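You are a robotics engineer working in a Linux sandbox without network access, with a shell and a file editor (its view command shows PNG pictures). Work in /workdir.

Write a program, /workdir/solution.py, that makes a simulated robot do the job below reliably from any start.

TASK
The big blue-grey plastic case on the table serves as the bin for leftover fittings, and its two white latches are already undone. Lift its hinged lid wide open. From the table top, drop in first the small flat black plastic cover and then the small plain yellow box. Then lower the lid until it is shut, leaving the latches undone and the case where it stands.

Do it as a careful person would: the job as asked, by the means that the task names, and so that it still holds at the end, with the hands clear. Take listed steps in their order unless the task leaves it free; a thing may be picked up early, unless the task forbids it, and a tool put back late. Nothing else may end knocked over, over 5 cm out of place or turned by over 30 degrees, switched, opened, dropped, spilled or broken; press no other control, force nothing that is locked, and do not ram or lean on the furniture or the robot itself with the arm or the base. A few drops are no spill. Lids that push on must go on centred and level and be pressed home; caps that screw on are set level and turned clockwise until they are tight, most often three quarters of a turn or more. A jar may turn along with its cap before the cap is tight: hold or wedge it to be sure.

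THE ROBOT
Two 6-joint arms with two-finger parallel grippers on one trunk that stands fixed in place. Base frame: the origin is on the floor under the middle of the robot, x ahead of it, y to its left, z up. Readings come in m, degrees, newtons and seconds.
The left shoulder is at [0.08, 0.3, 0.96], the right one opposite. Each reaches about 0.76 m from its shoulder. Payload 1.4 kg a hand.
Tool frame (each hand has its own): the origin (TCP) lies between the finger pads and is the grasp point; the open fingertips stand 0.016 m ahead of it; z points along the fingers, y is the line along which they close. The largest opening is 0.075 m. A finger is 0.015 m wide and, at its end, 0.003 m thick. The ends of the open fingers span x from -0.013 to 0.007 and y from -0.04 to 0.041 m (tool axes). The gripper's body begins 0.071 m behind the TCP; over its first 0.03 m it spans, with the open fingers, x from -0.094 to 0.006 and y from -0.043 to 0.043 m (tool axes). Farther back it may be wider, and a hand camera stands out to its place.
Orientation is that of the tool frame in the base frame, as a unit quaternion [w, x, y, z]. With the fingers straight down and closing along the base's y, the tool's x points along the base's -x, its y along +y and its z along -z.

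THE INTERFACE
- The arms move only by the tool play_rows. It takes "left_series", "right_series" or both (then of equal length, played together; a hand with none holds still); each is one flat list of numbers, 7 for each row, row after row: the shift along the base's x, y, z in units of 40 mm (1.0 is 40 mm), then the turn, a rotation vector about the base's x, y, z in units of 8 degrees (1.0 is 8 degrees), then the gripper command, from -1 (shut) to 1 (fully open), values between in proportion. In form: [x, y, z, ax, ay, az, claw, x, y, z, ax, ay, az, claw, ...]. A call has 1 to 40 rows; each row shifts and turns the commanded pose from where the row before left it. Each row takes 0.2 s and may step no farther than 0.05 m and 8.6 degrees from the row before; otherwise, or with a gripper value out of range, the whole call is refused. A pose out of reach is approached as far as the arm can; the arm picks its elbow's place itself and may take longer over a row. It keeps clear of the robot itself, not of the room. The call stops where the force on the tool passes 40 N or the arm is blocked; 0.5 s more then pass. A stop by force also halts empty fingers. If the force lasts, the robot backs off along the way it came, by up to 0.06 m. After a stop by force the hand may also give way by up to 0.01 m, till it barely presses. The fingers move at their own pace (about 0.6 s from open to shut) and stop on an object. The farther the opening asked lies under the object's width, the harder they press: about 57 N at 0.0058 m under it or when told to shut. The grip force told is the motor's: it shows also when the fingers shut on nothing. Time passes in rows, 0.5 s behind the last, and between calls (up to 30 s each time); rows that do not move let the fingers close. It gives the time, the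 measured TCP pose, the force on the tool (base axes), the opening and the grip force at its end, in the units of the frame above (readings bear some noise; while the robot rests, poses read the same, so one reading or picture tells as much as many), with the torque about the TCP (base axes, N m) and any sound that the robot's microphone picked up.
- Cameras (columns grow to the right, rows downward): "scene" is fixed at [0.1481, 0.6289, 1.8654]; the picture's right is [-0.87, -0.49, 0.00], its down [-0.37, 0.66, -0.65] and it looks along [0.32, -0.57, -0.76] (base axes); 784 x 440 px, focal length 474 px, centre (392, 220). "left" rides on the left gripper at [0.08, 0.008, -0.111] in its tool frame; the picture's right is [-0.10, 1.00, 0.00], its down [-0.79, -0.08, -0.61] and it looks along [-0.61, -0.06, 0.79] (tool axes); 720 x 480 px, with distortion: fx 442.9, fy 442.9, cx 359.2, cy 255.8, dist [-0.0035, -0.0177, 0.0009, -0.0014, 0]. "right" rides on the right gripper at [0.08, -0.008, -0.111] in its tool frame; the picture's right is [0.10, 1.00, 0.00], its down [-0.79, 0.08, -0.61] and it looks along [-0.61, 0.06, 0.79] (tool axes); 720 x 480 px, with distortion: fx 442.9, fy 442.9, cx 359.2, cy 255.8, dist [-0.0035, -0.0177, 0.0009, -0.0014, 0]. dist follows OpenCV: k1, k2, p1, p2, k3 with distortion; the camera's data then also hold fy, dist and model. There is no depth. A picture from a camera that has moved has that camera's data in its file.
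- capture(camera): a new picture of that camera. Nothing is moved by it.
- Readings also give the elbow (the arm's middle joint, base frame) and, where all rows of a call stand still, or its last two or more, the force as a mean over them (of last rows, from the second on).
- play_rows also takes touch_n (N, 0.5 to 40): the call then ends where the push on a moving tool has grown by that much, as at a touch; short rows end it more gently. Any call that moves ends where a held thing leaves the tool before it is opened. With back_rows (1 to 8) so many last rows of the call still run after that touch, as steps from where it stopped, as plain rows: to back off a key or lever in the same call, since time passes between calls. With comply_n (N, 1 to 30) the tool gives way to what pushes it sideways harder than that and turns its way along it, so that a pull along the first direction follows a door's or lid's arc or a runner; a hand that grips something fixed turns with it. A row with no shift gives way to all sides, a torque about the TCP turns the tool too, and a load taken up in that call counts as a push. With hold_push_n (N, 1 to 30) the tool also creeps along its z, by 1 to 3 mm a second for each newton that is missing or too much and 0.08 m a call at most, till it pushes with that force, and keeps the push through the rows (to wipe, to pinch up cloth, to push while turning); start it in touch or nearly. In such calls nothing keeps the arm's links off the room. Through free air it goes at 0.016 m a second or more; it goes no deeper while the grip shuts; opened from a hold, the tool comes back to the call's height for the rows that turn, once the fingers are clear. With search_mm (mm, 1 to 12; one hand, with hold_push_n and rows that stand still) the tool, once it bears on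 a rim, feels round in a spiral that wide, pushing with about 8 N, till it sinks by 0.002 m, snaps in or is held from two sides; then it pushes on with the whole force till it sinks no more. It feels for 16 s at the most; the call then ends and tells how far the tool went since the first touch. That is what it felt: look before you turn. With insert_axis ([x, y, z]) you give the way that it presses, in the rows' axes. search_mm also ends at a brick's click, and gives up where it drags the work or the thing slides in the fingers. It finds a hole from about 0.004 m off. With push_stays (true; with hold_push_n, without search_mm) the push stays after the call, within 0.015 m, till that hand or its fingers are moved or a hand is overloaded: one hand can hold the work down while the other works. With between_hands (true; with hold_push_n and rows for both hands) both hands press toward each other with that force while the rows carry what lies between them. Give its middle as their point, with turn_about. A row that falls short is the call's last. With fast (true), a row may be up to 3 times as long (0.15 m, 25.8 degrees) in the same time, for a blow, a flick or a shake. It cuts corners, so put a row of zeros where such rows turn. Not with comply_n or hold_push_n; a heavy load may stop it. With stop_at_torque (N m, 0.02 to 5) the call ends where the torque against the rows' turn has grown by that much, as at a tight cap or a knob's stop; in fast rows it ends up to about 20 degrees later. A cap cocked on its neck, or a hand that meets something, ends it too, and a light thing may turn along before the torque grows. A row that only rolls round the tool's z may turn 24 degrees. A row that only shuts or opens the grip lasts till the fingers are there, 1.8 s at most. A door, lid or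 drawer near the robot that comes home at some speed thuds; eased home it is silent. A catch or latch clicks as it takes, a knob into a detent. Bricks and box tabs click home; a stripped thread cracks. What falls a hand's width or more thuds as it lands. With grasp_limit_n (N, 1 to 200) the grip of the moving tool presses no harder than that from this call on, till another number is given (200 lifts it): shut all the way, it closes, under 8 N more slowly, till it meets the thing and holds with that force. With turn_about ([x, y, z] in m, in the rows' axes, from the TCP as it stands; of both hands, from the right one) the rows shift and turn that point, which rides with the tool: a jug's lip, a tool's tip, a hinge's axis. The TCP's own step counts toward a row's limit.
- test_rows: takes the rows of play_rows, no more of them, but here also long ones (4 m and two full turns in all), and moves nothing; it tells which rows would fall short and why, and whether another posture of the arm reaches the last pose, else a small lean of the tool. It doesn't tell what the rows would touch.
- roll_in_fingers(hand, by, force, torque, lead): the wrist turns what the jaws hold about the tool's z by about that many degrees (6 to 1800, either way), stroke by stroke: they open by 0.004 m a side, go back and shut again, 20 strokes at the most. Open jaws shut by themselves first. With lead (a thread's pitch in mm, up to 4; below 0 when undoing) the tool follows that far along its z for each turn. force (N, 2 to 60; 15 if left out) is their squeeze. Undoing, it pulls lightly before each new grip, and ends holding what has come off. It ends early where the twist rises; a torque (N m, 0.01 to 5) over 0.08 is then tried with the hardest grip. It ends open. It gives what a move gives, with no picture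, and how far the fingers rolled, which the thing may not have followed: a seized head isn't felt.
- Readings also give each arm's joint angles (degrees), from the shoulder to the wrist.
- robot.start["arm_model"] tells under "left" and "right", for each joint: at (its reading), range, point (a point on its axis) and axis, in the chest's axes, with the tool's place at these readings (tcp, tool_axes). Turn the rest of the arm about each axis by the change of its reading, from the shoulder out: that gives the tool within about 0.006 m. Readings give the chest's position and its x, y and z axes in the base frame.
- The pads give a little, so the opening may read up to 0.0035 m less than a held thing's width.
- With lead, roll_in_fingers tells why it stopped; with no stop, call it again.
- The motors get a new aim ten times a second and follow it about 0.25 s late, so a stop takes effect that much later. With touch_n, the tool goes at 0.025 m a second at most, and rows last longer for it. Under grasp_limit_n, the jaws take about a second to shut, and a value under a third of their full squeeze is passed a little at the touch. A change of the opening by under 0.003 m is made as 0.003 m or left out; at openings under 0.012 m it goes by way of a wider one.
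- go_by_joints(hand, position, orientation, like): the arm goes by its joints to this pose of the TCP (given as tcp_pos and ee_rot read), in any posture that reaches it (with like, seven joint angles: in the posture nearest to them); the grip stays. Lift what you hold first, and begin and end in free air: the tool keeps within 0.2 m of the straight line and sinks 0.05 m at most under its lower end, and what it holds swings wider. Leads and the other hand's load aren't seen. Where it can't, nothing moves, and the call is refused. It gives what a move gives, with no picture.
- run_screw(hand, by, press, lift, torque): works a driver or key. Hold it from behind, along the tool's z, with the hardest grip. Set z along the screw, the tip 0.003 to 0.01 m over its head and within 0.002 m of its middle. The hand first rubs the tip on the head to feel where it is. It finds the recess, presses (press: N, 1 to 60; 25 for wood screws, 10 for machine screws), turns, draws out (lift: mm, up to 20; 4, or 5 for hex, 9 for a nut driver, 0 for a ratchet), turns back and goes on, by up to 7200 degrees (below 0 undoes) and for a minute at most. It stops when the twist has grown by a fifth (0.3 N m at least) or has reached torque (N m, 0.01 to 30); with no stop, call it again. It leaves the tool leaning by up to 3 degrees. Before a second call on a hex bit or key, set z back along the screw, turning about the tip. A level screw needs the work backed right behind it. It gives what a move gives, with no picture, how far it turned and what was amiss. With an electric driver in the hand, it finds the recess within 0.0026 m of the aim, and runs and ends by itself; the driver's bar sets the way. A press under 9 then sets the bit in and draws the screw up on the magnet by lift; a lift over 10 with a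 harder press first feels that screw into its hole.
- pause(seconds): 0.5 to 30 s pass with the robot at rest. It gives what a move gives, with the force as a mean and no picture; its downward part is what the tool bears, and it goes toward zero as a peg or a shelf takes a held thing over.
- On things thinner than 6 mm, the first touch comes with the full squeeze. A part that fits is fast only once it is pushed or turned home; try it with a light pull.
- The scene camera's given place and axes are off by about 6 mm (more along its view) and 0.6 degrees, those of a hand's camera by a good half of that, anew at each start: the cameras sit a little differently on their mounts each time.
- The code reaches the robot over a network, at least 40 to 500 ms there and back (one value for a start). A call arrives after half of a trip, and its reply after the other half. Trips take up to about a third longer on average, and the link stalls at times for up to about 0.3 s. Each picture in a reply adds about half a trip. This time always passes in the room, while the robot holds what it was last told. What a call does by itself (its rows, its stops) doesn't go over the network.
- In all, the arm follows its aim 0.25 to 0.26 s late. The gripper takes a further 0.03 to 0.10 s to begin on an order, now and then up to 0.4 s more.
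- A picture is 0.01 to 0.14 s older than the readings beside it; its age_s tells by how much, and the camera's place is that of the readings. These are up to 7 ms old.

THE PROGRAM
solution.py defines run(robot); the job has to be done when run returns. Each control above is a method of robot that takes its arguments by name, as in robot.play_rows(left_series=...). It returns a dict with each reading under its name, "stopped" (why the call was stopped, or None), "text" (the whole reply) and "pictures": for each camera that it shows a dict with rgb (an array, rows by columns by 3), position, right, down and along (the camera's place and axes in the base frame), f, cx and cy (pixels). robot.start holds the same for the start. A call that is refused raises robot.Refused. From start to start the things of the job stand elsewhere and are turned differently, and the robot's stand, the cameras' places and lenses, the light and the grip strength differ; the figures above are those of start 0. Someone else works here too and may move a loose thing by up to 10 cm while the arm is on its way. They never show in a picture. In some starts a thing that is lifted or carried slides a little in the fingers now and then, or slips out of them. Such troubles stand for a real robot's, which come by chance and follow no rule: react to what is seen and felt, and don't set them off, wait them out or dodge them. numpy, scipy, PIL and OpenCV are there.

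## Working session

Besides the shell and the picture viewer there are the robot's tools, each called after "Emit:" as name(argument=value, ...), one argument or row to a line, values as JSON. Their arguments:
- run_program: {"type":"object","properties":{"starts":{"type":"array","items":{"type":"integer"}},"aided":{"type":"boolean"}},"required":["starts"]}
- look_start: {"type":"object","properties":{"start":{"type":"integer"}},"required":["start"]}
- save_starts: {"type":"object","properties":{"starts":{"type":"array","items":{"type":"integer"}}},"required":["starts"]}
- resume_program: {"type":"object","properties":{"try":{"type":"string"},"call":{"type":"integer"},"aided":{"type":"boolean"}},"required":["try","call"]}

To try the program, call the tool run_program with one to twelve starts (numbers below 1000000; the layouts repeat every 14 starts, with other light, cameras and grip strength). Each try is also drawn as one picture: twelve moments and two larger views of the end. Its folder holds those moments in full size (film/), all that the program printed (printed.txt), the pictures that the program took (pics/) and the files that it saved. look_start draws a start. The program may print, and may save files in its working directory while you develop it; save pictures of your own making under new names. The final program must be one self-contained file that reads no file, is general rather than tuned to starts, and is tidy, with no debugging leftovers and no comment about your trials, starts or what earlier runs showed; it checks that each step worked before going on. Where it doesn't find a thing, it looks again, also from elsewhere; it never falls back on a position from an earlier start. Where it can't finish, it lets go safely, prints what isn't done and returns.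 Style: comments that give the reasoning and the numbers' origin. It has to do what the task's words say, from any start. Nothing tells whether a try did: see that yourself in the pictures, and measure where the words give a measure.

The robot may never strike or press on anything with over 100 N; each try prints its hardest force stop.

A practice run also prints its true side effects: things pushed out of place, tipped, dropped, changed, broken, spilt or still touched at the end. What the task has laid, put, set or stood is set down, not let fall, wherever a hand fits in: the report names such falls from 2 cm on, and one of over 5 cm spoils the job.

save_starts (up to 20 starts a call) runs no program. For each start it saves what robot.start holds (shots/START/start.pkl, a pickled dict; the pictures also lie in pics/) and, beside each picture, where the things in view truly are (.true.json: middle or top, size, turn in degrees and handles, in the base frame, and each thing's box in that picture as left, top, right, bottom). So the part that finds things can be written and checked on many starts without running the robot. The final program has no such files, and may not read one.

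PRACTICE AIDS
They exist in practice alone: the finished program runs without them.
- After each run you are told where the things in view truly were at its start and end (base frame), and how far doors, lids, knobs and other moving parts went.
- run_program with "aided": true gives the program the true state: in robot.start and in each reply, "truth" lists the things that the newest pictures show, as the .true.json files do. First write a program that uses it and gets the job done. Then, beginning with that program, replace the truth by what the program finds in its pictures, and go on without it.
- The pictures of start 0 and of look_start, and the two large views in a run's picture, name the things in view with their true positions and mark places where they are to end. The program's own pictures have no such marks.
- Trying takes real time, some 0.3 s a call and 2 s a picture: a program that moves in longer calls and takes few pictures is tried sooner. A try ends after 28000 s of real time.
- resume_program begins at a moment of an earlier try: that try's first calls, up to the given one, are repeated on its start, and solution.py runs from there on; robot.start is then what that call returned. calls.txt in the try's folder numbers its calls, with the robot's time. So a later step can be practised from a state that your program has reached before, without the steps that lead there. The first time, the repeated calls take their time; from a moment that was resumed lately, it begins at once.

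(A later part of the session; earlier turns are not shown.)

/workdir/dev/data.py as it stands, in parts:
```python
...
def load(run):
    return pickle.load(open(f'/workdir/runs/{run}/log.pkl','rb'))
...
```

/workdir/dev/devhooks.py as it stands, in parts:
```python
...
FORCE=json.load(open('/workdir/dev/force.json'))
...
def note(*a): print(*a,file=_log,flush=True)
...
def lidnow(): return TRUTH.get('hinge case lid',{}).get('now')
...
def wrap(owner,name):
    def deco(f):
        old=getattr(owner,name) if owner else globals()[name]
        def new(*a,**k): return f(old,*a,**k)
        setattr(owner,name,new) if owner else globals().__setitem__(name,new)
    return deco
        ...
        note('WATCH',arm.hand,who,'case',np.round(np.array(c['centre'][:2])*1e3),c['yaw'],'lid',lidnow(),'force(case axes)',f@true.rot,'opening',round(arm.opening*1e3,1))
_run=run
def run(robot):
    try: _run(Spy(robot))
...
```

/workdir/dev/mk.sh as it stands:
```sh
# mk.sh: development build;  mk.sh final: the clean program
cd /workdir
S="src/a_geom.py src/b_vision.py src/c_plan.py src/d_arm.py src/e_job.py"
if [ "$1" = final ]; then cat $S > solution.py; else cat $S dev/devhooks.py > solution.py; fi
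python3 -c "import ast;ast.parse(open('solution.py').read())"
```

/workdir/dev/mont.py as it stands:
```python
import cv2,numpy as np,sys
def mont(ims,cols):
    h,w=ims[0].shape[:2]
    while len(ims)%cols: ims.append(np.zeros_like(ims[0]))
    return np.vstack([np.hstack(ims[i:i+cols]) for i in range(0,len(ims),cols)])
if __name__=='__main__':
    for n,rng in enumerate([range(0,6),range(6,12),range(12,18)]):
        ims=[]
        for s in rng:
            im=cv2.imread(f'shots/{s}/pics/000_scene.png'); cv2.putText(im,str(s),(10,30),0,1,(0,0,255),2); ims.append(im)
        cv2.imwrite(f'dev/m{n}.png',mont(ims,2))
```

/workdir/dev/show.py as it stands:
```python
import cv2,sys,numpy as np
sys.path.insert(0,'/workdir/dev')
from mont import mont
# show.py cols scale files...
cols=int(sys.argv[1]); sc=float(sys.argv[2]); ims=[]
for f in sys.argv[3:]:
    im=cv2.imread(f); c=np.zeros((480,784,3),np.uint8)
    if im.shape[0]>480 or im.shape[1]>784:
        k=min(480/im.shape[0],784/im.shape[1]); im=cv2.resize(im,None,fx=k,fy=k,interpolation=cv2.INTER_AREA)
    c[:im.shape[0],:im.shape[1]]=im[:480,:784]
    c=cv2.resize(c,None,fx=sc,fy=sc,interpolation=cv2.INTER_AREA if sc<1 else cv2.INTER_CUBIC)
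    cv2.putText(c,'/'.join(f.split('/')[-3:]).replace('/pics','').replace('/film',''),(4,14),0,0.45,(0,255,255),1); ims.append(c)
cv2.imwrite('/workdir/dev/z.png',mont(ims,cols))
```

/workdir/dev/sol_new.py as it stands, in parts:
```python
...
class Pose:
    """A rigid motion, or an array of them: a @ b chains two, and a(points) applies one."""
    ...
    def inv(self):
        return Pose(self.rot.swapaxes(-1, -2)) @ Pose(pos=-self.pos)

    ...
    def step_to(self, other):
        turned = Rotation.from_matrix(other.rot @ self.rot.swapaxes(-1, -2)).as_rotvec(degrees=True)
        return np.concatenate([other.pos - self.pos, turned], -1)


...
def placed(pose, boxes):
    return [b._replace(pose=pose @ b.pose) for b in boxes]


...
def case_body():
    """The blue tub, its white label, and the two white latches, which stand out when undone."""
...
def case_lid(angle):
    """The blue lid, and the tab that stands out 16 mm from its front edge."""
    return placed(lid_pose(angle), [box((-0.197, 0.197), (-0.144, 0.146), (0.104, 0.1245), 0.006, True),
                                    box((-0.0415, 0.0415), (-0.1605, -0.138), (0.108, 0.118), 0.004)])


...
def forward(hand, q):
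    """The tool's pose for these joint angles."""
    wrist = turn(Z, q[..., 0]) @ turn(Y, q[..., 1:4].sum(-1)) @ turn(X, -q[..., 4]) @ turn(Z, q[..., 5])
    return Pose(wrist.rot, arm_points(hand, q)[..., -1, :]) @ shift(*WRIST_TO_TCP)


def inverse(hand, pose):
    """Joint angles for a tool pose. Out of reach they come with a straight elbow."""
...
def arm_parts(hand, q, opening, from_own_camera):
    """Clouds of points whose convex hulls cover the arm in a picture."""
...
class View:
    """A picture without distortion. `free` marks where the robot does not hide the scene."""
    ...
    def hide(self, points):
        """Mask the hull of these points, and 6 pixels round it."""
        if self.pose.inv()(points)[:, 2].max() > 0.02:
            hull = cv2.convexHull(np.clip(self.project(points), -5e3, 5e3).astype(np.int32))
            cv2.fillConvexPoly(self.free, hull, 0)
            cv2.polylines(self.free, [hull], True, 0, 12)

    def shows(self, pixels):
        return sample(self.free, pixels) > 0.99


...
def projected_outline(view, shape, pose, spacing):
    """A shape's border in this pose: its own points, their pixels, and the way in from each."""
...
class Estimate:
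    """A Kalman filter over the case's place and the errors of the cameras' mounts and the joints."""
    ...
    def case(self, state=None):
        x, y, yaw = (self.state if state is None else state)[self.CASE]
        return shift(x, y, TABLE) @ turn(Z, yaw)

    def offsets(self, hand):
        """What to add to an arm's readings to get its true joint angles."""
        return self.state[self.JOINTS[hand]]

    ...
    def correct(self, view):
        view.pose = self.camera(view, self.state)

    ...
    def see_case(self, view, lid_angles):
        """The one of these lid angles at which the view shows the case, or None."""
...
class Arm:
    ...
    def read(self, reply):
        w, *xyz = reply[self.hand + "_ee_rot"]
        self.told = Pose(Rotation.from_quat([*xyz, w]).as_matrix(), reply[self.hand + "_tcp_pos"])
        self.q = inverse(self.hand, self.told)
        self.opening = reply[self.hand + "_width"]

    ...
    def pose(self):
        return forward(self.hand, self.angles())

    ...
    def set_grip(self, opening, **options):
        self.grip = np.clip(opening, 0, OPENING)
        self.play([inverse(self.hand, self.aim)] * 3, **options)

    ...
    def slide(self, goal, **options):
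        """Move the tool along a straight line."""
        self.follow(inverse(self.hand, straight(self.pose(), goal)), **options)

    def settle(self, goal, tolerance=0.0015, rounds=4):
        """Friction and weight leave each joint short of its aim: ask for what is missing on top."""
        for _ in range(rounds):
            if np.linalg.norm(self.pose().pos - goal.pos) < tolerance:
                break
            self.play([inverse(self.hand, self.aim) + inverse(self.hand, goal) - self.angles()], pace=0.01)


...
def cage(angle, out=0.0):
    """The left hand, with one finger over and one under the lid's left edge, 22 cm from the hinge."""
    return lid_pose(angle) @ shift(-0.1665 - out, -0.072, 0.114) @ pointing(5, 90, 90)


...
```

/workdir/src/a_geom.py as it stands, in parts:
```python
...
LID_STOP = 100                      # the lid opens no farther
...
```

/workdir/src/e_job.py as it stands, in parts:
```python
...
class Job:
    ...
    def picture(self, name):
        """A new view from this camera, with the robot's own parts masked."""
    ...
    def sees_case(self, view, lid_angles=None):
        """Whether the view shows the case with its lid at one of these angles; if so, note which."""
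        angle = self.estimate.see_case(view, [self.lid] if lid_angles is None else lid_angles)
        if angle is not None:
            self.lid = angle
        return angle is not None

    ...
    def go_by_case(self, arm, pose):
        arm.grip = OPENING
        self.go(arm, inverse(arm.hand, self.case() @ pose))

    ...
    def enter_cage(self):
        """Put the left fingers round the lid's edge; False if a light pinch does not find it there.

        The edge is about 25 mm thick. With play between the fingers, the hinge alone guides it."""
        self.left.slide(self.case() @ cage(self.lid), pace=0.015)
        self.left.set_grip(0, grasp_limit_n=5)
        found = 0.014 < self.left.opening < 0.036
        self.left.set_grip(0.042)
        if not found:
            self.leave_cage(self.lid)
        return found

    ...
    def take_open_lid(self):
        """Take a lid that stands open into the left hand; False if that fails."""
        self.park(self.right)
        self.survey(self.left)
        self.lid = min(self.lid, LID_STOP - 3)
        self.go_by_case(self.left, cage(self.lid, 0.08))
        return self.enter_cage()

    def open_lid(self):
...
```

Emit:
resume_program(
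  try="046_start4048",
  call=121,
  aided=true,
)

```text
start 4048: the program crashed; ended at 306 s after 4 calls; force stops 0; side effects: hinge case lid is still touched; picture: runs/048_start4048/film.png
truly, at the start (base frame, m): hinge case lid middle [0.57, 0.159, 0.994], turned to -0.0 degrees (shut 0.0, open 100.0); stay cover middle [0.396, -0.116, 0.888], turned 12.0 degrees; hinge case middle [0.57, 0.16, 0.93], turned -30.0 degrees; bit box middle [0.41, -0.01, 0.919], turned -180.0 degrees; hinge case right latch middle [0.574, -0.053, 0.952], turned to 80.0 degrees (shut 0.0, open 80.0); pipe bender lever middle [0.532, 0.592, 0.945], turned to 0.0 degrees (shut 0.0, open 100.0); hinge case left latch middle [0.384, 0.057, 0.952], turned to 80.0 degrees (shut 0.0, open 80.0); socket parts drawer middle [0.524, 0.157, 0.749], slid to 0.0 (shut 0.0, open 0.372); last length of the pipe in the bender middle [0.58, 0.574, 0.92], turned to 0.0 degrees (shut 0.0, open 30.0); breakers drawer middle [0.524, 0.612, 0.749], slid to 0.0 (shut 0.0, open 0.372); fourth length of the pipe in the bender middle [0.58, 0.658, 0.92], turned to 0.0 degrees (shut 0.0, open 23.0); small wall unit middle [0.41, -0.68, 0.725], turned -90.0 degrees; third length of the pipe in the bender middle [0.58, 0.681, 0.92], turned to 0.0 degrees (shut 0.0, open 23.0); pipe bender roller middle [0.556, 0.71, 0.92], turned to 0.0 degrees (shut 0.0, open 360.0); second length of the pipe in the bender middle [0.58, 0.705, 0.92], turned to 0.0 degrees (shut 0.0, open 23.0)
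truly, at the end (base frame, m): hinge case lid middle [0.67, 0.289, 1.129], turned to 91.2 degrees (shut 0.0, open 100.0); stay cover middle [0.522, 0.144, 0.905], turned -104.0 degrees; hinge case middle [0.581, 0.151, 0.93], turned -33.0 degrees; bit box middle [0.579, 0.114, 0.919], turned 52.0 degrees; pipe bender lever middle [0.532, 0.592, 0.945], turned to 0.0 degrees (shut 0.0, open 100.0); last length of the pipe in the bender middle [0.58, 0.574, 0.92], turned to 0.0 degrees (shut 0.0, open 30.0); cup hinge middle [0.478, 0.22, 0.895], turned -31.0 degrees; cup hinge middle [0.429, 0.145, 0.895], turned -32.0 degrees; fourth length of the pipe in the bender middle [0.58, 0.658, 0.92], turned to 0.0 degrees (shut 0.0, open 23.0); third length of the pipe in the bender middle [0.58, 0.681, 0.92], turned to 0.0 degrees (shut 0.0, open 23.0); hinge case left latch middle [0.389, 0.058, 0.952], turned to 80.0 degrees (shut 0.0, open 80.0); cup hinge middle [0.529, 0.079, 0.895], turned -35.0 degrees; second length of the pipe in the bender middle [0.58, 0.705, 0.92], turned to 0.0 degrees (shut 0.0, open 23.0); pipe bender roller middle [0.556, 0.71, 0.92], turned to 0.0 degrees (shut 0.0, open 360.0); small wall unit middle [0.41, -0.68, 0.725], turned -90.0 degrees
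truly, parts that move: hinge case lid turns from 0 (shut) to 100 (open) degrees: -0 at the start, -0 to 96.9 on the way, 91.2 at the end; hinge case right latch turns from 0 (shut) to 80 (open) degrees: 80 at the start, 80 to 80 on the way, 80 at the end; pipe bender lever turns from 0 (shut) to 100 (open) degrees: 0 at the start, 0 to 0 on the way, 0 at the end; hinge case left latch turns from 0 (shut) to 80 (open) degrees: 80 at the start, 80 to 80 on the way, 80 at the end; socket parts drawer slides from 0 (shut) to 372 (open) mm: 0 at the start, 0 to 0 on the way, 0 at the end; last length of the pipe in the bender turns from 0 (shut) to 30 (open) degrees: 0 at the start, 0 to 0 on the way, 0 at the end; breakers drawer slides from 0 (shut) to 372 (open) mm: 0 at the start, 0 to 0 on the way, 0 at the end; fourth length of the pipe in the bender turns from 0 (shut) to 23 (open) degrees: 0 at the start, 0 to 0 on the way, 0 at the end
left_tcp_pos [0.5072, 0.382, 1.2119]
left_wrist_force [-0.3, -0.5, -0.1]
left_width 0.0424
right_tcp_pos [0.2925, -0.4513, 1.0732]
Traceback (most recent call last):
  File "solution.py", line 8, in run
    if t['name'] in('hinge case','hinge case lid'): print(t['name'],t['centre'],t['yaw'],t.get('now'))
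                                                                                ~^^^^^^^
KeyError: 'yaw'
```

Emit:
resume_program(
  try="046_start4048",
  call=122,
  aided=true,
)

```text
start 4048: the program crashed; ended at 313 s after 4 calls; force stops 0; side effects: hinge case lid is still touched; picture: runs/049_start4048/film.png
truly, at the start (base frame, m): hinge case lid middle [0.57, 0.159, 0.994], turned to -0.0 degrees (shut 0.0, open 100.0); stay cover middle [0.396, -0.116, 0.888], turned 12.0 degrees; hinge case middle [0.57, 0.16, 0.93], turned -30.0 degrees; bit box middle [0.41, -0.01, 0.919], turned -180.0 degrees; hinge case right latch middle [0.574, -0.053, 0.952], turned to 80.0 degrees (shut 0.0, open 80.0); pipe bender lever middle [0.532, 0.592, 0.945], turned to 0.0 degrees (shut 0.0, open 100.0); hinge case left latch middle [0.384, 0.057, 0.952], turned to 80.0 degrees (shut 0.0, open 80.0); socket parts drawer middle [0.524, 0.157, 0.749], slid to 0.0 (shut 0.0, open 0.372); last length of the pipe in the bender middle [0.58, 0.574, 0.92], turned to 0.0 degrees (shut 0.0, open 30.0); breakers drawer middle [0.524, 0.612, 0.749], slid to 0.0 (shut 0.0, open 0.372); fourth length of the pipe in the bender middle [0.58, 0.658, 0.92], turned to 0.0 degrees (shut 0.0, open 23.0); small wall unit middle [0.41, -0.68, 0.725], turned -90.0 degrees; third length of the pipe in the bender middle [0.58, 0.681, 0.92], turned to 0.0 degrees (shut 0.0, open 23.0); pipe bender roller middle [0.556, 0.71, 0.92], turned to 0.0 degrees (shut 0.0, open 360.0); second length of the pipe in the bender middle [0.58, 0.705, 0.92], turned to 0.0 degrees (shut 0.0, open 23.0)
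truly, at the end (base frame, m): hinge case lid middle [0.588, 0.162, 1.045], turned to 20.2 degrees (shut 0.0, open 100.0); stay cover middle [0.522, 0.144, 0.905], turned -104.0 degrees; hinge case middle [0.581, 0.151, 0.93], turned -33.0 degrees; bit box middle [0.579, 0.113, 0.918], turned 52.0 degrees; hinge case left latch middle [0.389, 0.058, 0.952], turned to 80.0 degrees (shut 0.0, open 80.0); cup hinge middle [0.429, 0.145, 0.895], turned -32.0 degrees; cup hinge middle [0.529, 0.079, 0.895], turned -35.0 degrees; hinge plate middle [0.604, 0.021, 0.889], turned -27.0 degrees; hinge case right latch middle [0.574, -0.061, 0.952], turned to 80.0 degrees (shut 0.0, open 80.0); pipe bender lever middle [0.532, 0.592, 0.945], turned to 0.0 degrees (shut 0.0, open 100.0); small wall unit middle [0.41, -0.68, 0.725], turned -90.0 degrees; last length of the pipe in the bender middle [0.58, 0.574, 0.92], turned to 0.0 degrees (shut 0.0, open 30.0)
truly, parts that move: hinge case lid turns from 0 (shut) to 100 (open) degrees: -0 at the start, -0 to 91.3 on the way, 20.2 at the end; hinge case right latch turns from 0 (shut) to 80 (open) degrees: 80 at the start, 80 to 80 on the way, 80 at the end; pipe bender lever turns from 0 (shut) to 100 (open) degrees: 0 at the start, 0 to 0 on the way, 0 at the end; hinge case left latch turns from 0 (shut) to 80 (open) degrees: 80 at the start, 80 to 80 on the way, 80 at the end; socket parts drawer slides from 0 (shut) to 372 (open) mm: 0 at the start, 0 to 0 on the way, 0 at the end; last length of the pipe in the bender turns from 0 (shut) to 30 (open) degrees: 0 at the start, 0 to 0 on the way, 0 at the end; breakers drawer slides from 0 (shut) to 372 (open) mm: 0 at the start, 0 to 0 on the way, 0 at the end; fourth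 length of the pipe in the bender turns from 0 (shut) to 23 (open) degrees: 0 at the start, 0 to 0 on the way, 0 at the end
left_tcp_pos [0.399, 0.1993, 1.0868]
left_wrist_force [-0.6, 2.3, 2.0]
left_width 0.0426
right_tcp_pos [0.2923, -0.4513, 1.0732]
Traceback (most recent call last):
  File "solution.py", line 8, in run
    if t['name'] in('hinge case','hinge case lid'): print(t['name'],t['centre'],t['yaw'],t.get('now'))
                                                                                ~^^^^^^^
KeyError: 'yaw'
```

```bash
cd /workdir && cat > solution.py <<'E'
import numpy as np
def run(robot):
    r=robot.pause(seconds=0.5)
    for k in ('left_tcp_pos','left_ee_rot','left_wrist_force','left_width','right_tcp_pos'): print(k,r[k])
    for cam in ('scene','left'):
        r=robot.capture(camera=cam)
E
python3 dev/show.py 2 1.0 runs/046_start4048/pics/143_right.png runs/046_start4048/pics/147_left.png runs/046_start4048/pics/011_right.png runs/046_start4048/pics/015_left.png
```

```text
(no output)
```

Emit:
resume_program(
  try="046_start4048",
  call=118,
  aided=true,
)

```text
start 4048: the program ran to its end; ended at 297 s after 3 calls; force stops 0; side effects: none; picture: runs/050_start4048/film.png
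truly, at the start (base frame, m): hinge case lid middle [0.57, 0.159, 0.994], turned to -0.0 degrees (shut 0.0, open 100.0); stay cover middle [0.396, -0.116, 0.888], turned 12.0 degrees; hinge case middle [0.57, 0.16, 0.93], turned -30.0 degrees; bit box middle [0.41, -0.01, 0.919], turned -180.0 degrees; hinge case right latch middle [0.574, -0.053, 0.952], turned to 80.0 degrees (shut 0.0, open 80.0); pipe bender lever middle [0.532, 0.592, 0.945], turned to 0.0 degrees (shut 0.0, open 100.0); hinge case left latch middle [0.384, 0.057, 0.952], turned to 80.0 degrees (shut 0.0, open 80.0); socket parts drawer middle [0.524, 0.157, 0.749], slid to 0.0 (shut 0.0, open 0.372); last length of the pipe in the bender middle [0.58, 0.574, 0.92], turned to 0.0 degrees (shut 0.0, open 30.0); breakers drawer middle [0.524, 0.612, 0.749], slid to 0.0 (shut 0.0, open 0.372); fourth length of the pipe in the bender middle [0.58, 0.658, 0.92], turned to 0.0 degrees (shut 0.0, open 23.0); small wall unit middle [0.41, -0.68, 0.725], turned -90.0 degrees; third length of the pipe in the bender middle [0.58, 0.681, 0.92], turned to 0.0 degrees (shut 0.0, open 23.0); pipe bender roller middle [0.556, 0.71, 0.92], turned to 0.0 degrees (shut 0.0, open 360.0); second length of the pipe in the bender middle [0.58, 0.705, 0.92], turned to 0.0 degrees (shut 0.0, open 23.0)
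truly, at the end (base frame, m): hinge case lid middle [0.658, 0.312, 1.128], turned to 95.4 degrees (shut 0.0, open 100.0); stay cover middle [0.512, 0.15, 0.905], turned -101.0 degrees; hinge case middle [0.57, 0.16, 0.93], turned -30.0 degrees; bit box middle [0.571, 0.123, 0.919], turned 55.0 degrees; pipe bender lever middle [0.532, 0.592, 0.945], turned to 0.0 degrees (shut 0.0, open 100.0); last length of the pipe in the bender middle [0.58, 0.574, 0.92], turned to 0.0 degrees (shut 0.0, open 30.0); cup hinge middle [0.464, 0.224, 0.895], turned -28.0 degrees; fourth length of the pipe in the bender middle [0.58, 0.658, 0.92], turned to 0.0 degrees (shut 0.0, open 23.0); cup hinge middle [0.419, 0.146, 0.895], turned -29.0 degrees; third length of the pipe in the bender middle [0.58, 0.681, 0.92], turned to 0.0 degrees (shut 0.0, open 23.0); cup hinge middle [0.568, 0.165, 0.895], turned -35.0 degrees; pipe bender roller middle [0.556, 0.71, 0.92], turned to 0.0 degrees (shut 0.0, open 360.0); second length of the pipe in the bender middle [0.58, 0.705, 0.92], turned to 0.0 degrees (shut 0.0, open 23.0); small wall unit middle [0.41, -0.68, 0.725], turned -90.0 degrees; hinge case left latch middle [0.384, 0.057, 0.952], turned to 80.0 degrees (shut 0.0, open 80.0); first length of the pipe in the bender middle [0.58, 0.728, 0.92], turned to 0.0 degrees (shut 0.0, open 12.0)
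truly, parts that move: hinge case lid turns from 0 (shut) to 100 (open) degrees: -0 at the start, -0 to 95.4 on the way, 95.4 at the end; hinge case right latch turns from 0 (shut) to 80 (open) degrees: 80 at the start, 80 to 80 on the way, 80 at the end; pipe bender lever turns from 0 (shut) to 100 (open) degrees: 0 at the start, 0 to 0 on the way, 0 at the end; hinge case left latch turns from 0 (shut) to 80 (open) degrees: 80 at the start, 80 to 80 on the way, 80 at the end; socket parts drawer slides from 0 (shut) to 372 (open) mm: 0 at the start, 0 to 0 on the way, 0 at the end; last length of the pipe in the bender turns from 0 (shut) to 30 (open) degrees: 0 at the start, 0 to 0 on the way, 0 at the end; breakers drawer slides from 0 (shut) to 372 (open) mm: 0 at the start, 0 to 0 on the way, 0 at the end; fourth length of the pipe in the bender turns from 0 (shut) to 23 (open) degrees: 0 at the start, 0 to 0 on the way, 0 at the end
left_tcp_pos [0.4368, 0.417, 1.2095]
left_ee_rot [0.656, 0.197, 0.711, -0.158]
left_wrist_force [-1.1, -1.6, 0.3]
left_width 0.0749
right_tcp_pos [0.2926, -0.4512, 1.0735]
```

View /workdir/dev/z.png

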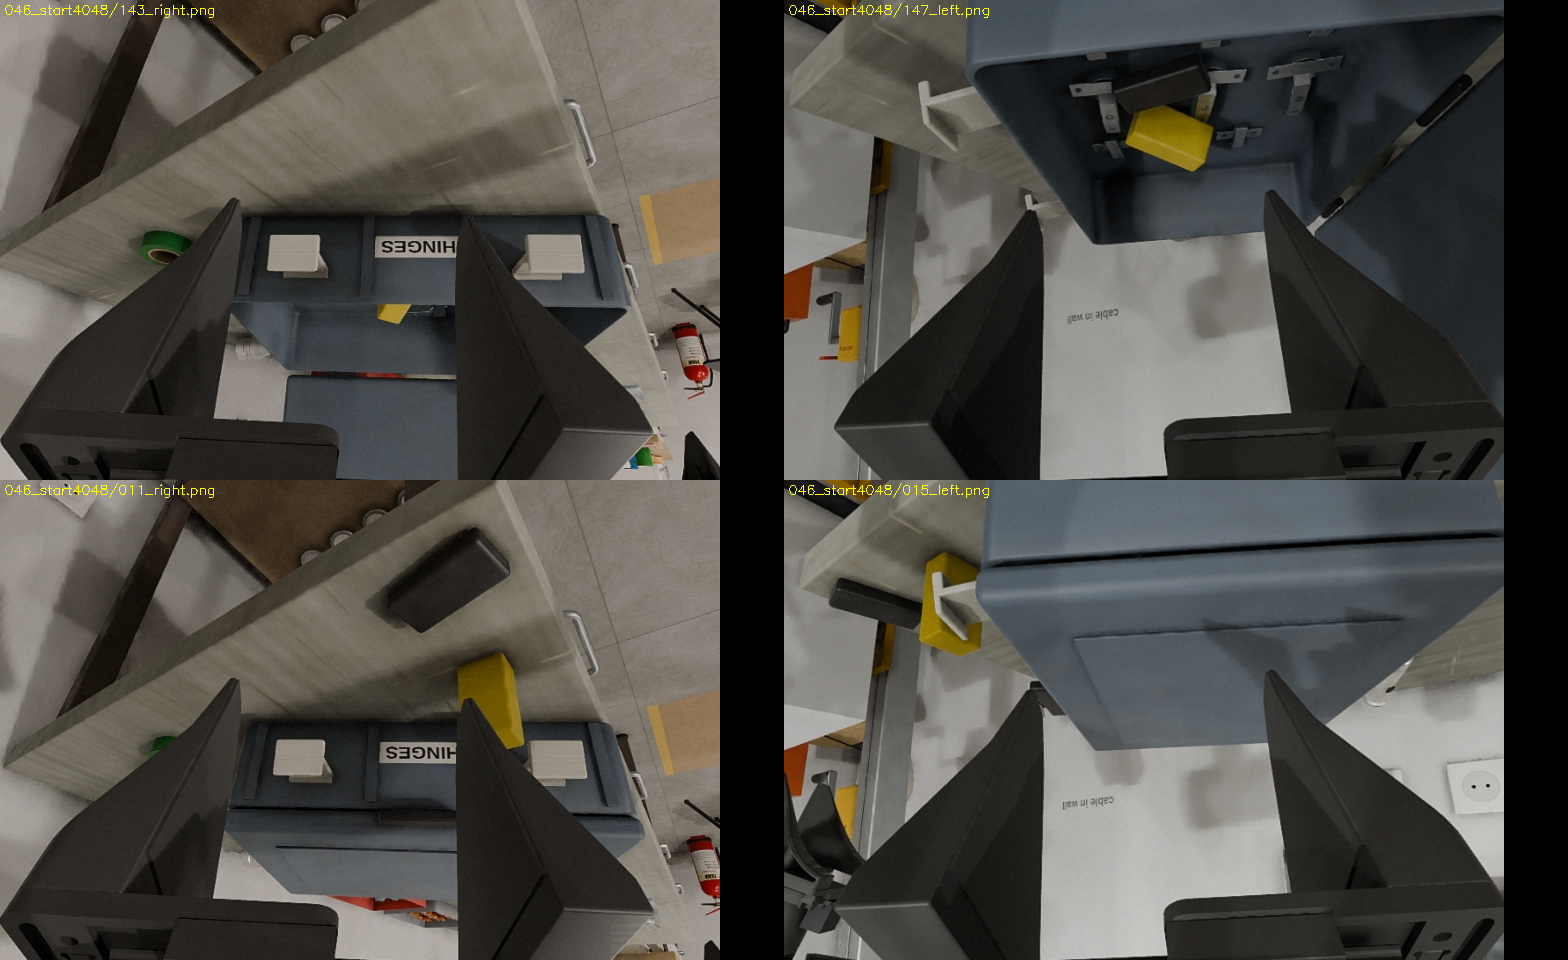

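Emit:
resume_program(
  try="046_start4048",
  call=119,
  aided=true,
)

```text
start 4048: the program ran to its end; ended at 299 s after 3 calls; force stops 0; side effects: hinge case lid is still touched; picture: runs/051_start4048/film.png
truly, at the start (base frame, m): hinge case lid middle [0.57, 0.159, 0.994], turned to -0.0 degrees (shut 0.0, open 100.0); stay cover middle [0.396, -0.116, 0.888], turned 12.0 degrees; hinge case middle [0.57, 0.16, 0.93], turned -30.0 degrees; bit box middle [0.41, -0.01, 0.919], turned -180.0 degrees; hinge case right latch middle [0.574, -0.053, 0.952], turned to 80.0 degrees (shut 0.0, open 80.0); pipe bender lever middle [0.532, 0.592, 0.945], turned to 0.0 degrees (shut 0.0, open 100.0); hinge case left latch middle [0.384, 0.057, 0.952], turned to 80.0 degrees (shut 0.0, open 80.0); socket parts drawer middle [0.524, 0.157, 0.749], slid to 0.0 (shut 0.0, open 0.372); last length of the pipe in the bender middle [0.58, 0.574, 0.92], turned to 0.0 degrees (shut 0.0, open 30.0); breakers drawer middle [0.524, 0.612, 0.749], slid to 0.0 (shut 0.0, open 0.372); fourth length of the pipe in the bender middle [0.58, 0.658, 0.92], turned to 0.0 degrees (shut 0.0, open 23.0); small wall unit middle [0.41, -0.68, 0.725], turned -90.0 degrees; third length of the pipe in the bender middle [0.58, 0.681, 0.92], turned to 0.0 degrees (shut 0.0, open 23.0); pipe bender roller middle [0.556, 0.71, 0.92], turned to 0.0 degrees (shut 0.0, open 360.0); second length of the pipe in the bender middle [0.58, 0.705, 0.92], turned to 0.0 degrees (shut 0.0, open 23.0)
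truly, at the end (base frame, m): hinge case lid middle [0.677, 0.302, 1.127], turned to 96.9 degrees (shut 0.0, open 100.0); stay cover middle [0.522, 0.145, 0.905], turned -104.0 degrees; hinge case middle [0.58, 0.152, 0.93], turned -33.0 degrees; bit box middle [0.579, 0.114, 0.919], turned 52.0 degrees; pipe bender lever middle [0.532, 0.592, 0.945], turned to 0.0 degrees (shut 0.0, open 100.0); last length of the pipe in the bender middle [0.58, 0.574, 0.92], turned to 0.0 degrees (shut 0.0, open 30.0); cup hinge middle [0.477, 0.22, 0.895], turned -31.0 degrees; cup hinge middle [0.578, 0.156, 0.895], turned -38.0 degrees; fourth length of the pipe in the bender middle [0.58, 0.658, 0.92], turned to 0.0 degrees (shut 0.0, open 23.0); cup hinge middle [0.428, 0.145, 0.895], turned -32.0 degrees; third length of the pipe in the bender middle [0.58, 0.681, 0.92], turned to 0.0 degrees (shut 0.0, open 23.0); second length of the pipe in the bender middle [0.58, 0.705, 0.92], turned to 0.0 degrees (shut 0.0, open 23.0); pipe bender roller middle [0.556, 0.71, 0.92], turned to 0.0 degrees (shut 0.0, open 360.0); hinge case left latch middle [0.389, 0.058, 0.952], turned to 80.0 degrees (shut 0.0, open 80.0); cup hinge middle [0.529, 0.079, 0.895], turned -35.0 degrees; small wall unit middle [0.41, -0.68, 0.725], turned -90.0 degrees
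truly, parts that move: hinge case lid turns from 0 (shut) to 100 (open) degrees: -0 at the start, -0 to 96.9 on the way, 96.9 at the end; hinge case right latch turns from 0 (shut) to 80 (open) degrees: 80 at the start, 80 to 80 on the way, 80 at the end; pipe bender lever turns from 0 (shut) to 100 (open) degrees: 0 at the start, 0 to 0 on the way, 0 at the end; hinge case left latch turns from 0 (shut) to 80 (open) degrees: 80 at the start, 80 to 80 on the way, 80 at the end; socket parts drawer slides from 0 (shut) to 372 (open) mm: 0 at the start, 0 to 0 on the way, 0 at the end; last length of the pipe in the bender turns from 0 (shut) to 30 (open) degrees: 0 at the start, 0 to 0 on the way, 0 at the end; breakers drawer slides from 0 (shut) to 372 (open) mm: 0 at the start, 0 to 0 on the way, 0 at the end; fourth length of the pipe in the bender turns from 0 (shut) to 23 (open) degrees: 0 at the start, 0 to 0 on the way, 0 at the end
left_tcp_pos [0.5051, 0.3903, 1.2082]
left_ee_rot [0.66, 0.18, 0.715, -0.144]
left_wrist_force [-5.2, 2.1, -1.7]
left_width 0.0749
right_tcp_pos [0.2925, -0.4513, 1.0735]
```

```bash
cd /workdir && ls runs/050_start4048/pics runs/051_start4048/pics | grep -v json | tr '\n' ' '; python3 dev/show.py 2 1.0 $(ls runs/050_start4048/pics/*_left.png | tail -1) $(ls runs/051_start4048/pics/*_left.png | tail -1) $(ls runs/050_start4048/pics/*_scene.png | tail -1) $(ls runs/051_start4048/pics/*_scene.png | tail -1)
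```

```text
runs/050_start4048/pics: 152_scene.png 153_left.png  runs/051_start4048/pics: 153_scene.png 154_left.png 
```

View /workdir/dev/z.png

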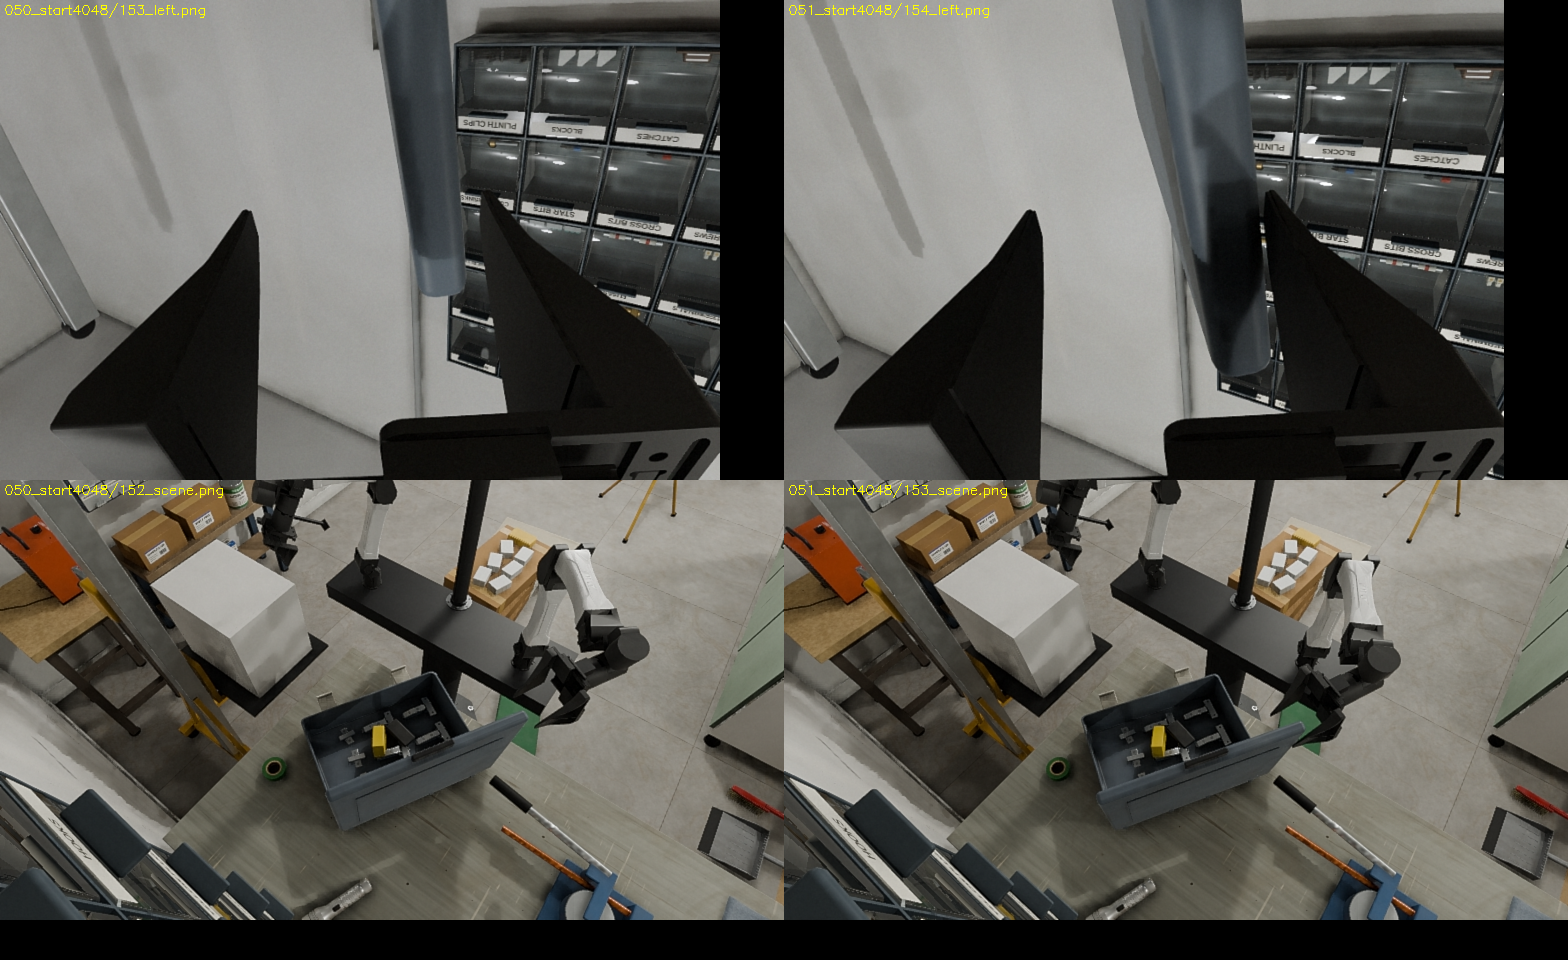

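```bash
cd /workdir && bash dev/mk.sh final; grep -h -E "LOOK [0-9]+ scene seen (8|9|10)[0-9.]+ true [0-9]" runs/*/log.txt | awk '{printf "%.1f ", $5-$7}' | tr ' ' '\n' | sort -n | tr '\n' ' '; echo; cat > dev/t_cage.py <<'E'
import sys,pickle,json; sys.path.insert(0,'/workdir/dev')
from sol_new import *
np.set_printoptions(precision=1,suppress=True,linewidth=170)
shots=pickle.load(open('runs/047_start4048/log.pkl','rb'))['shots']
def mk(s):
    pic=dict(s['pic']); pic['rgb']=cv2.imdecode(pic['rgb'],1); v=View(pic,s['name'],s['q'])
    e=Estimate(); e.state,e.spread=s['state'].copy(),s['spread'].copy(); e.correct(v)
    for h,(q,o) in s['arms'].items():
        for part in arm_parts(h,q+e.offsets(h),o,h==s['name']): v.hide(part)
    return v,e
import sol_new
old=sol_new.fit_outline
def spy(view,colour,shape,expected,spread,*a):
    f=old(view,colour,shape,expected,spread,*a); d=expected.step_to(f.pose)
    print('   ',colour,f.matches,round(f.share,2),'maha',round(float(np.sqrt(d@np.linalg.solve(spread,d))),1)); return f
sol_new.fit_outline=spy
v,e=mk(shots[7]); print(e.see_case(v,range(88,101,2)))
v,e=mk(shots[17]); print(e.see_case(v,range(88,101,2)))
pic=json.load(open('runs/050_start4048/pics/153_left.json')); pic['rgb']=cv2.imread('runs/050_start4048/pics/153_left.png')[...,::-1]
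w,*xyz=[0.656, 0.197, 0.711, -0.158]; q=inverse('left',Pose(Rotation.from_quat([*xyz,w]).as_matrix(),[0.4368, 0.417, 1.2095]))
v,e=mk(shots[17]); e.see_case(v,[92])
print('hand vs cage(92)',1e3*((e.case()@cage(92,0.08)).inv()@forward('left',q+e.offsets('left'))).pos, 'vs 95.4',1e3*((e.case()@cage(95.4,0.08)).inv()@forward('left',q+e.offsets('left'))).pos)
v=View(pic,'left',q); e.correct(v)
for part in arm_parts('left',q+e.offsets('left'),0.075,True): v.hide(part)
im=pic['rgb'][...,::-1].copy()
def paint(angle,col):
    pts,px,_=projected_outline(v,partial(outline,placed(e.case(),case_body()+case_lid(angle))),Pose(),0.004)
    for uv in px[v.shows(px)]: cv2.circle(im,(int(round(uv[0])),int(round(uv[1]))),1,col,-1)
paint(92,(0,0,255)); paint(95.4,(0,255,255))
a=e.see_case(v,range(86,101,2)); print(a)
if a: paint(a,(0,255,0)); print(1e3*((e.case()@cage(a,0.08)).inv()@forward('left',q+e.offsets('left'))).pos)
cv2.imwrite('dev/z.png',np.hstack([im,cv2.cvtColor((np.clip(v.maps['blue']+.4,0,1.5)*170).astype(np.uint8),8)]))
E
python3 dev/t_cage.py
```

```text
-3.3 -2.7 -1.9 -1.7 -1.5 -1.4 -1.1 -1.1 -1.0 -0.9 -0.9 -0.9 -0.9 -0.8 -0.7 -0.7 -0.7 -0.6 -0.6 -0.5 -0.4 -0.3 -0.3 -0.3 -0.3 -0.3 -0.2 -0.2 -0.1 0.0 0.1 0.2 0.2 0.4 0.4 0.5 0.5 0.6 0.6 0.7 0.7 0.8 0.8 0.8 0.9 0.9 1.0 1.0 1.0 1.1 2.7 
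    blue 75 0.75 maha 0.6
    blue 98 0.82 maha 0.8
    blue 100 0.82 maha 0.9
    blue 100 0.81 maha 0.8
    blue 100 0.81 maha 0.8
    blue 89 0.71 maha 0.8
    blue 71 0.66 maha 0.8
92
    blue 160 0.97 maha 1.7
    blue 160 0.97 maha 1.7
    blue 160 0.97 maha 1.7
    blue 160 0.97 maha 1.7
    blue 160 0.97 maha 1.7
    blue 160 0.97 maha 1.8
    blue 161 0.97 maha 1.8
94
    blue 160 0.97 maha 1.7
hand vs cage(92) [-1.8 -9.1 -1.9] vs 95.4 [ -1.6 -22.3  -1.9]
    blue 0 0.0 maha 0.0
    blue 0 0.0 maha 0.0
    blue 0 0.0 maha 0.0
    blue 68 0.85 maha 5.9
    blue 72 0.89 maha 3.6
    blue 57 0.7 maha 1.9
    blue 40 0.49 maha 1.5
    blue 25 0.32 maha 2.9
94
[ -4.7 -24.2   3.7]
```

View /workdir/dev/z.png

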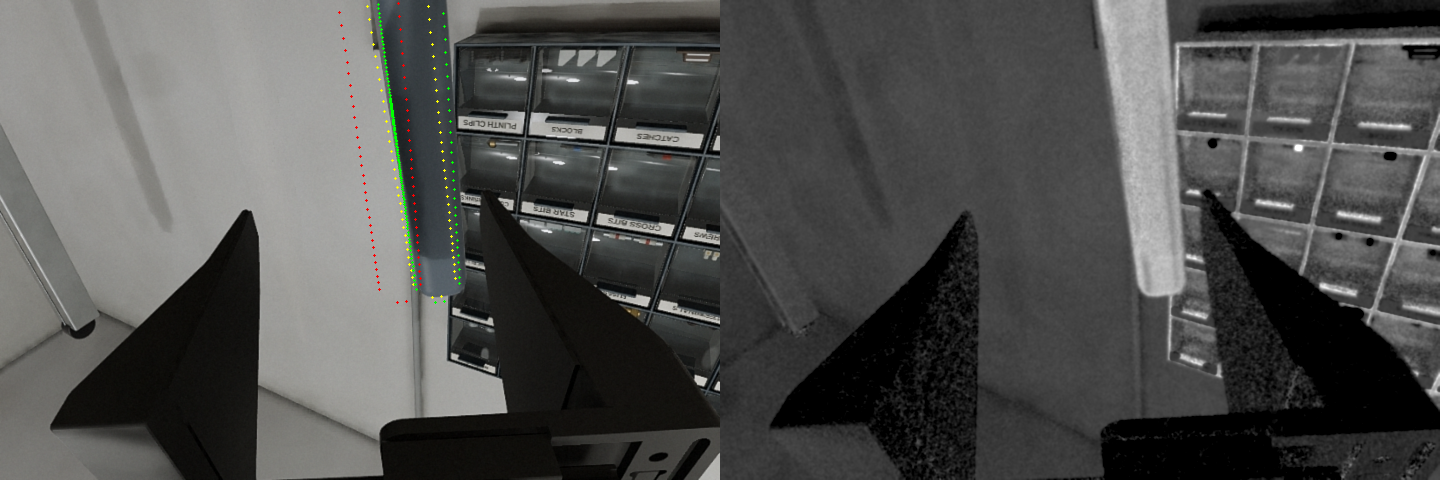

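```bash
cd /workdir && cp -r src old/src_9665907c && python3 - <<'E'
p='src/e_job.py'; s=open(p).read()
s=s.replace('''        self.left.slide(self.case() @ cage(self.lid), pace=0.015)
        self.left.set_grip(0, grasp_limit_n=5)
''','''        before = self.case() @ cage(self.lid, 0.06)  # the lag is mended with the fingertips 13 mm short of it
        self.left.slide(before, pace=0.015)
        self.left.settle(before, 0.003)
        self.left.settle(self.case() @ cage(self.lid), rounds=1)
        self.left.set_grip(0, grasp_limit_n=5)
''')
s=s.replace('''        self.lid = min(self.lid, LID_STOP - 3)
        self.go_by_case(self.left, cage(self.lid, 0.08))
        return self.enter_cage()
''','''        self.go_by_case(self.left, cage(self.lid - 10, 0.09))  # seen edge-on it has too little outline
        self.sees_case(self.picture("left"), self.lid + np.arange(-6, 7, 2))
        self.lid = min(self.lid, LID_STOP - 3)
        return self.enter_cage()
''')
open(p,'w').write(s)
p='dev/devhooks.py'; s=open(p).read()
add='''@wrap(Job,'stow_cover')
def _(old,job):
    if not FORCE.get('lid_only'): old(job)
@wrap(Job,'stow')
def _(old,job,thing):
    if not FORCE.get('lid_only'): old(job,thing)
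@wrap(Arm,'set_grip')
def _(old,arm,opening,**k):
    if k.get('grasp_limit_n')!=5 or not FORCE.get('lid_only'): return old(arm,opening,**k)
    job=LAST['job']; job.robot.capture(camera='left'); job.robot.capture(camera='scene'); a=lidnow(); p=arm.pose(); c=TRUTH['hinge case']
    old(arm,opening,**k); job.robot.capture(camera='scene'); b=lidnow()
    note('ENTRY est',round(float(job.lid),1),'true',a,'pinched',b,'hand vs aim',1e3*((job.case()@cage(job.lid)).inv()@p).pos,'off centre mm',round((a-b)*3.84-1e3*(p.inv()@arm.pose()).pos[1]*-1,1),'hand gave',round(1e3*(p.inv()@arm.pose()).pos[1],1),'case',c['centre'][:2],c['yaw'])
'''
s=s.replace("_run=run\n",add+"_run=run\n"); open(p,'w').write(s)
E
echo '{"lid_only":1}' > dev/force.json; bash dev/mk.sh
```

```text
(no output)
```

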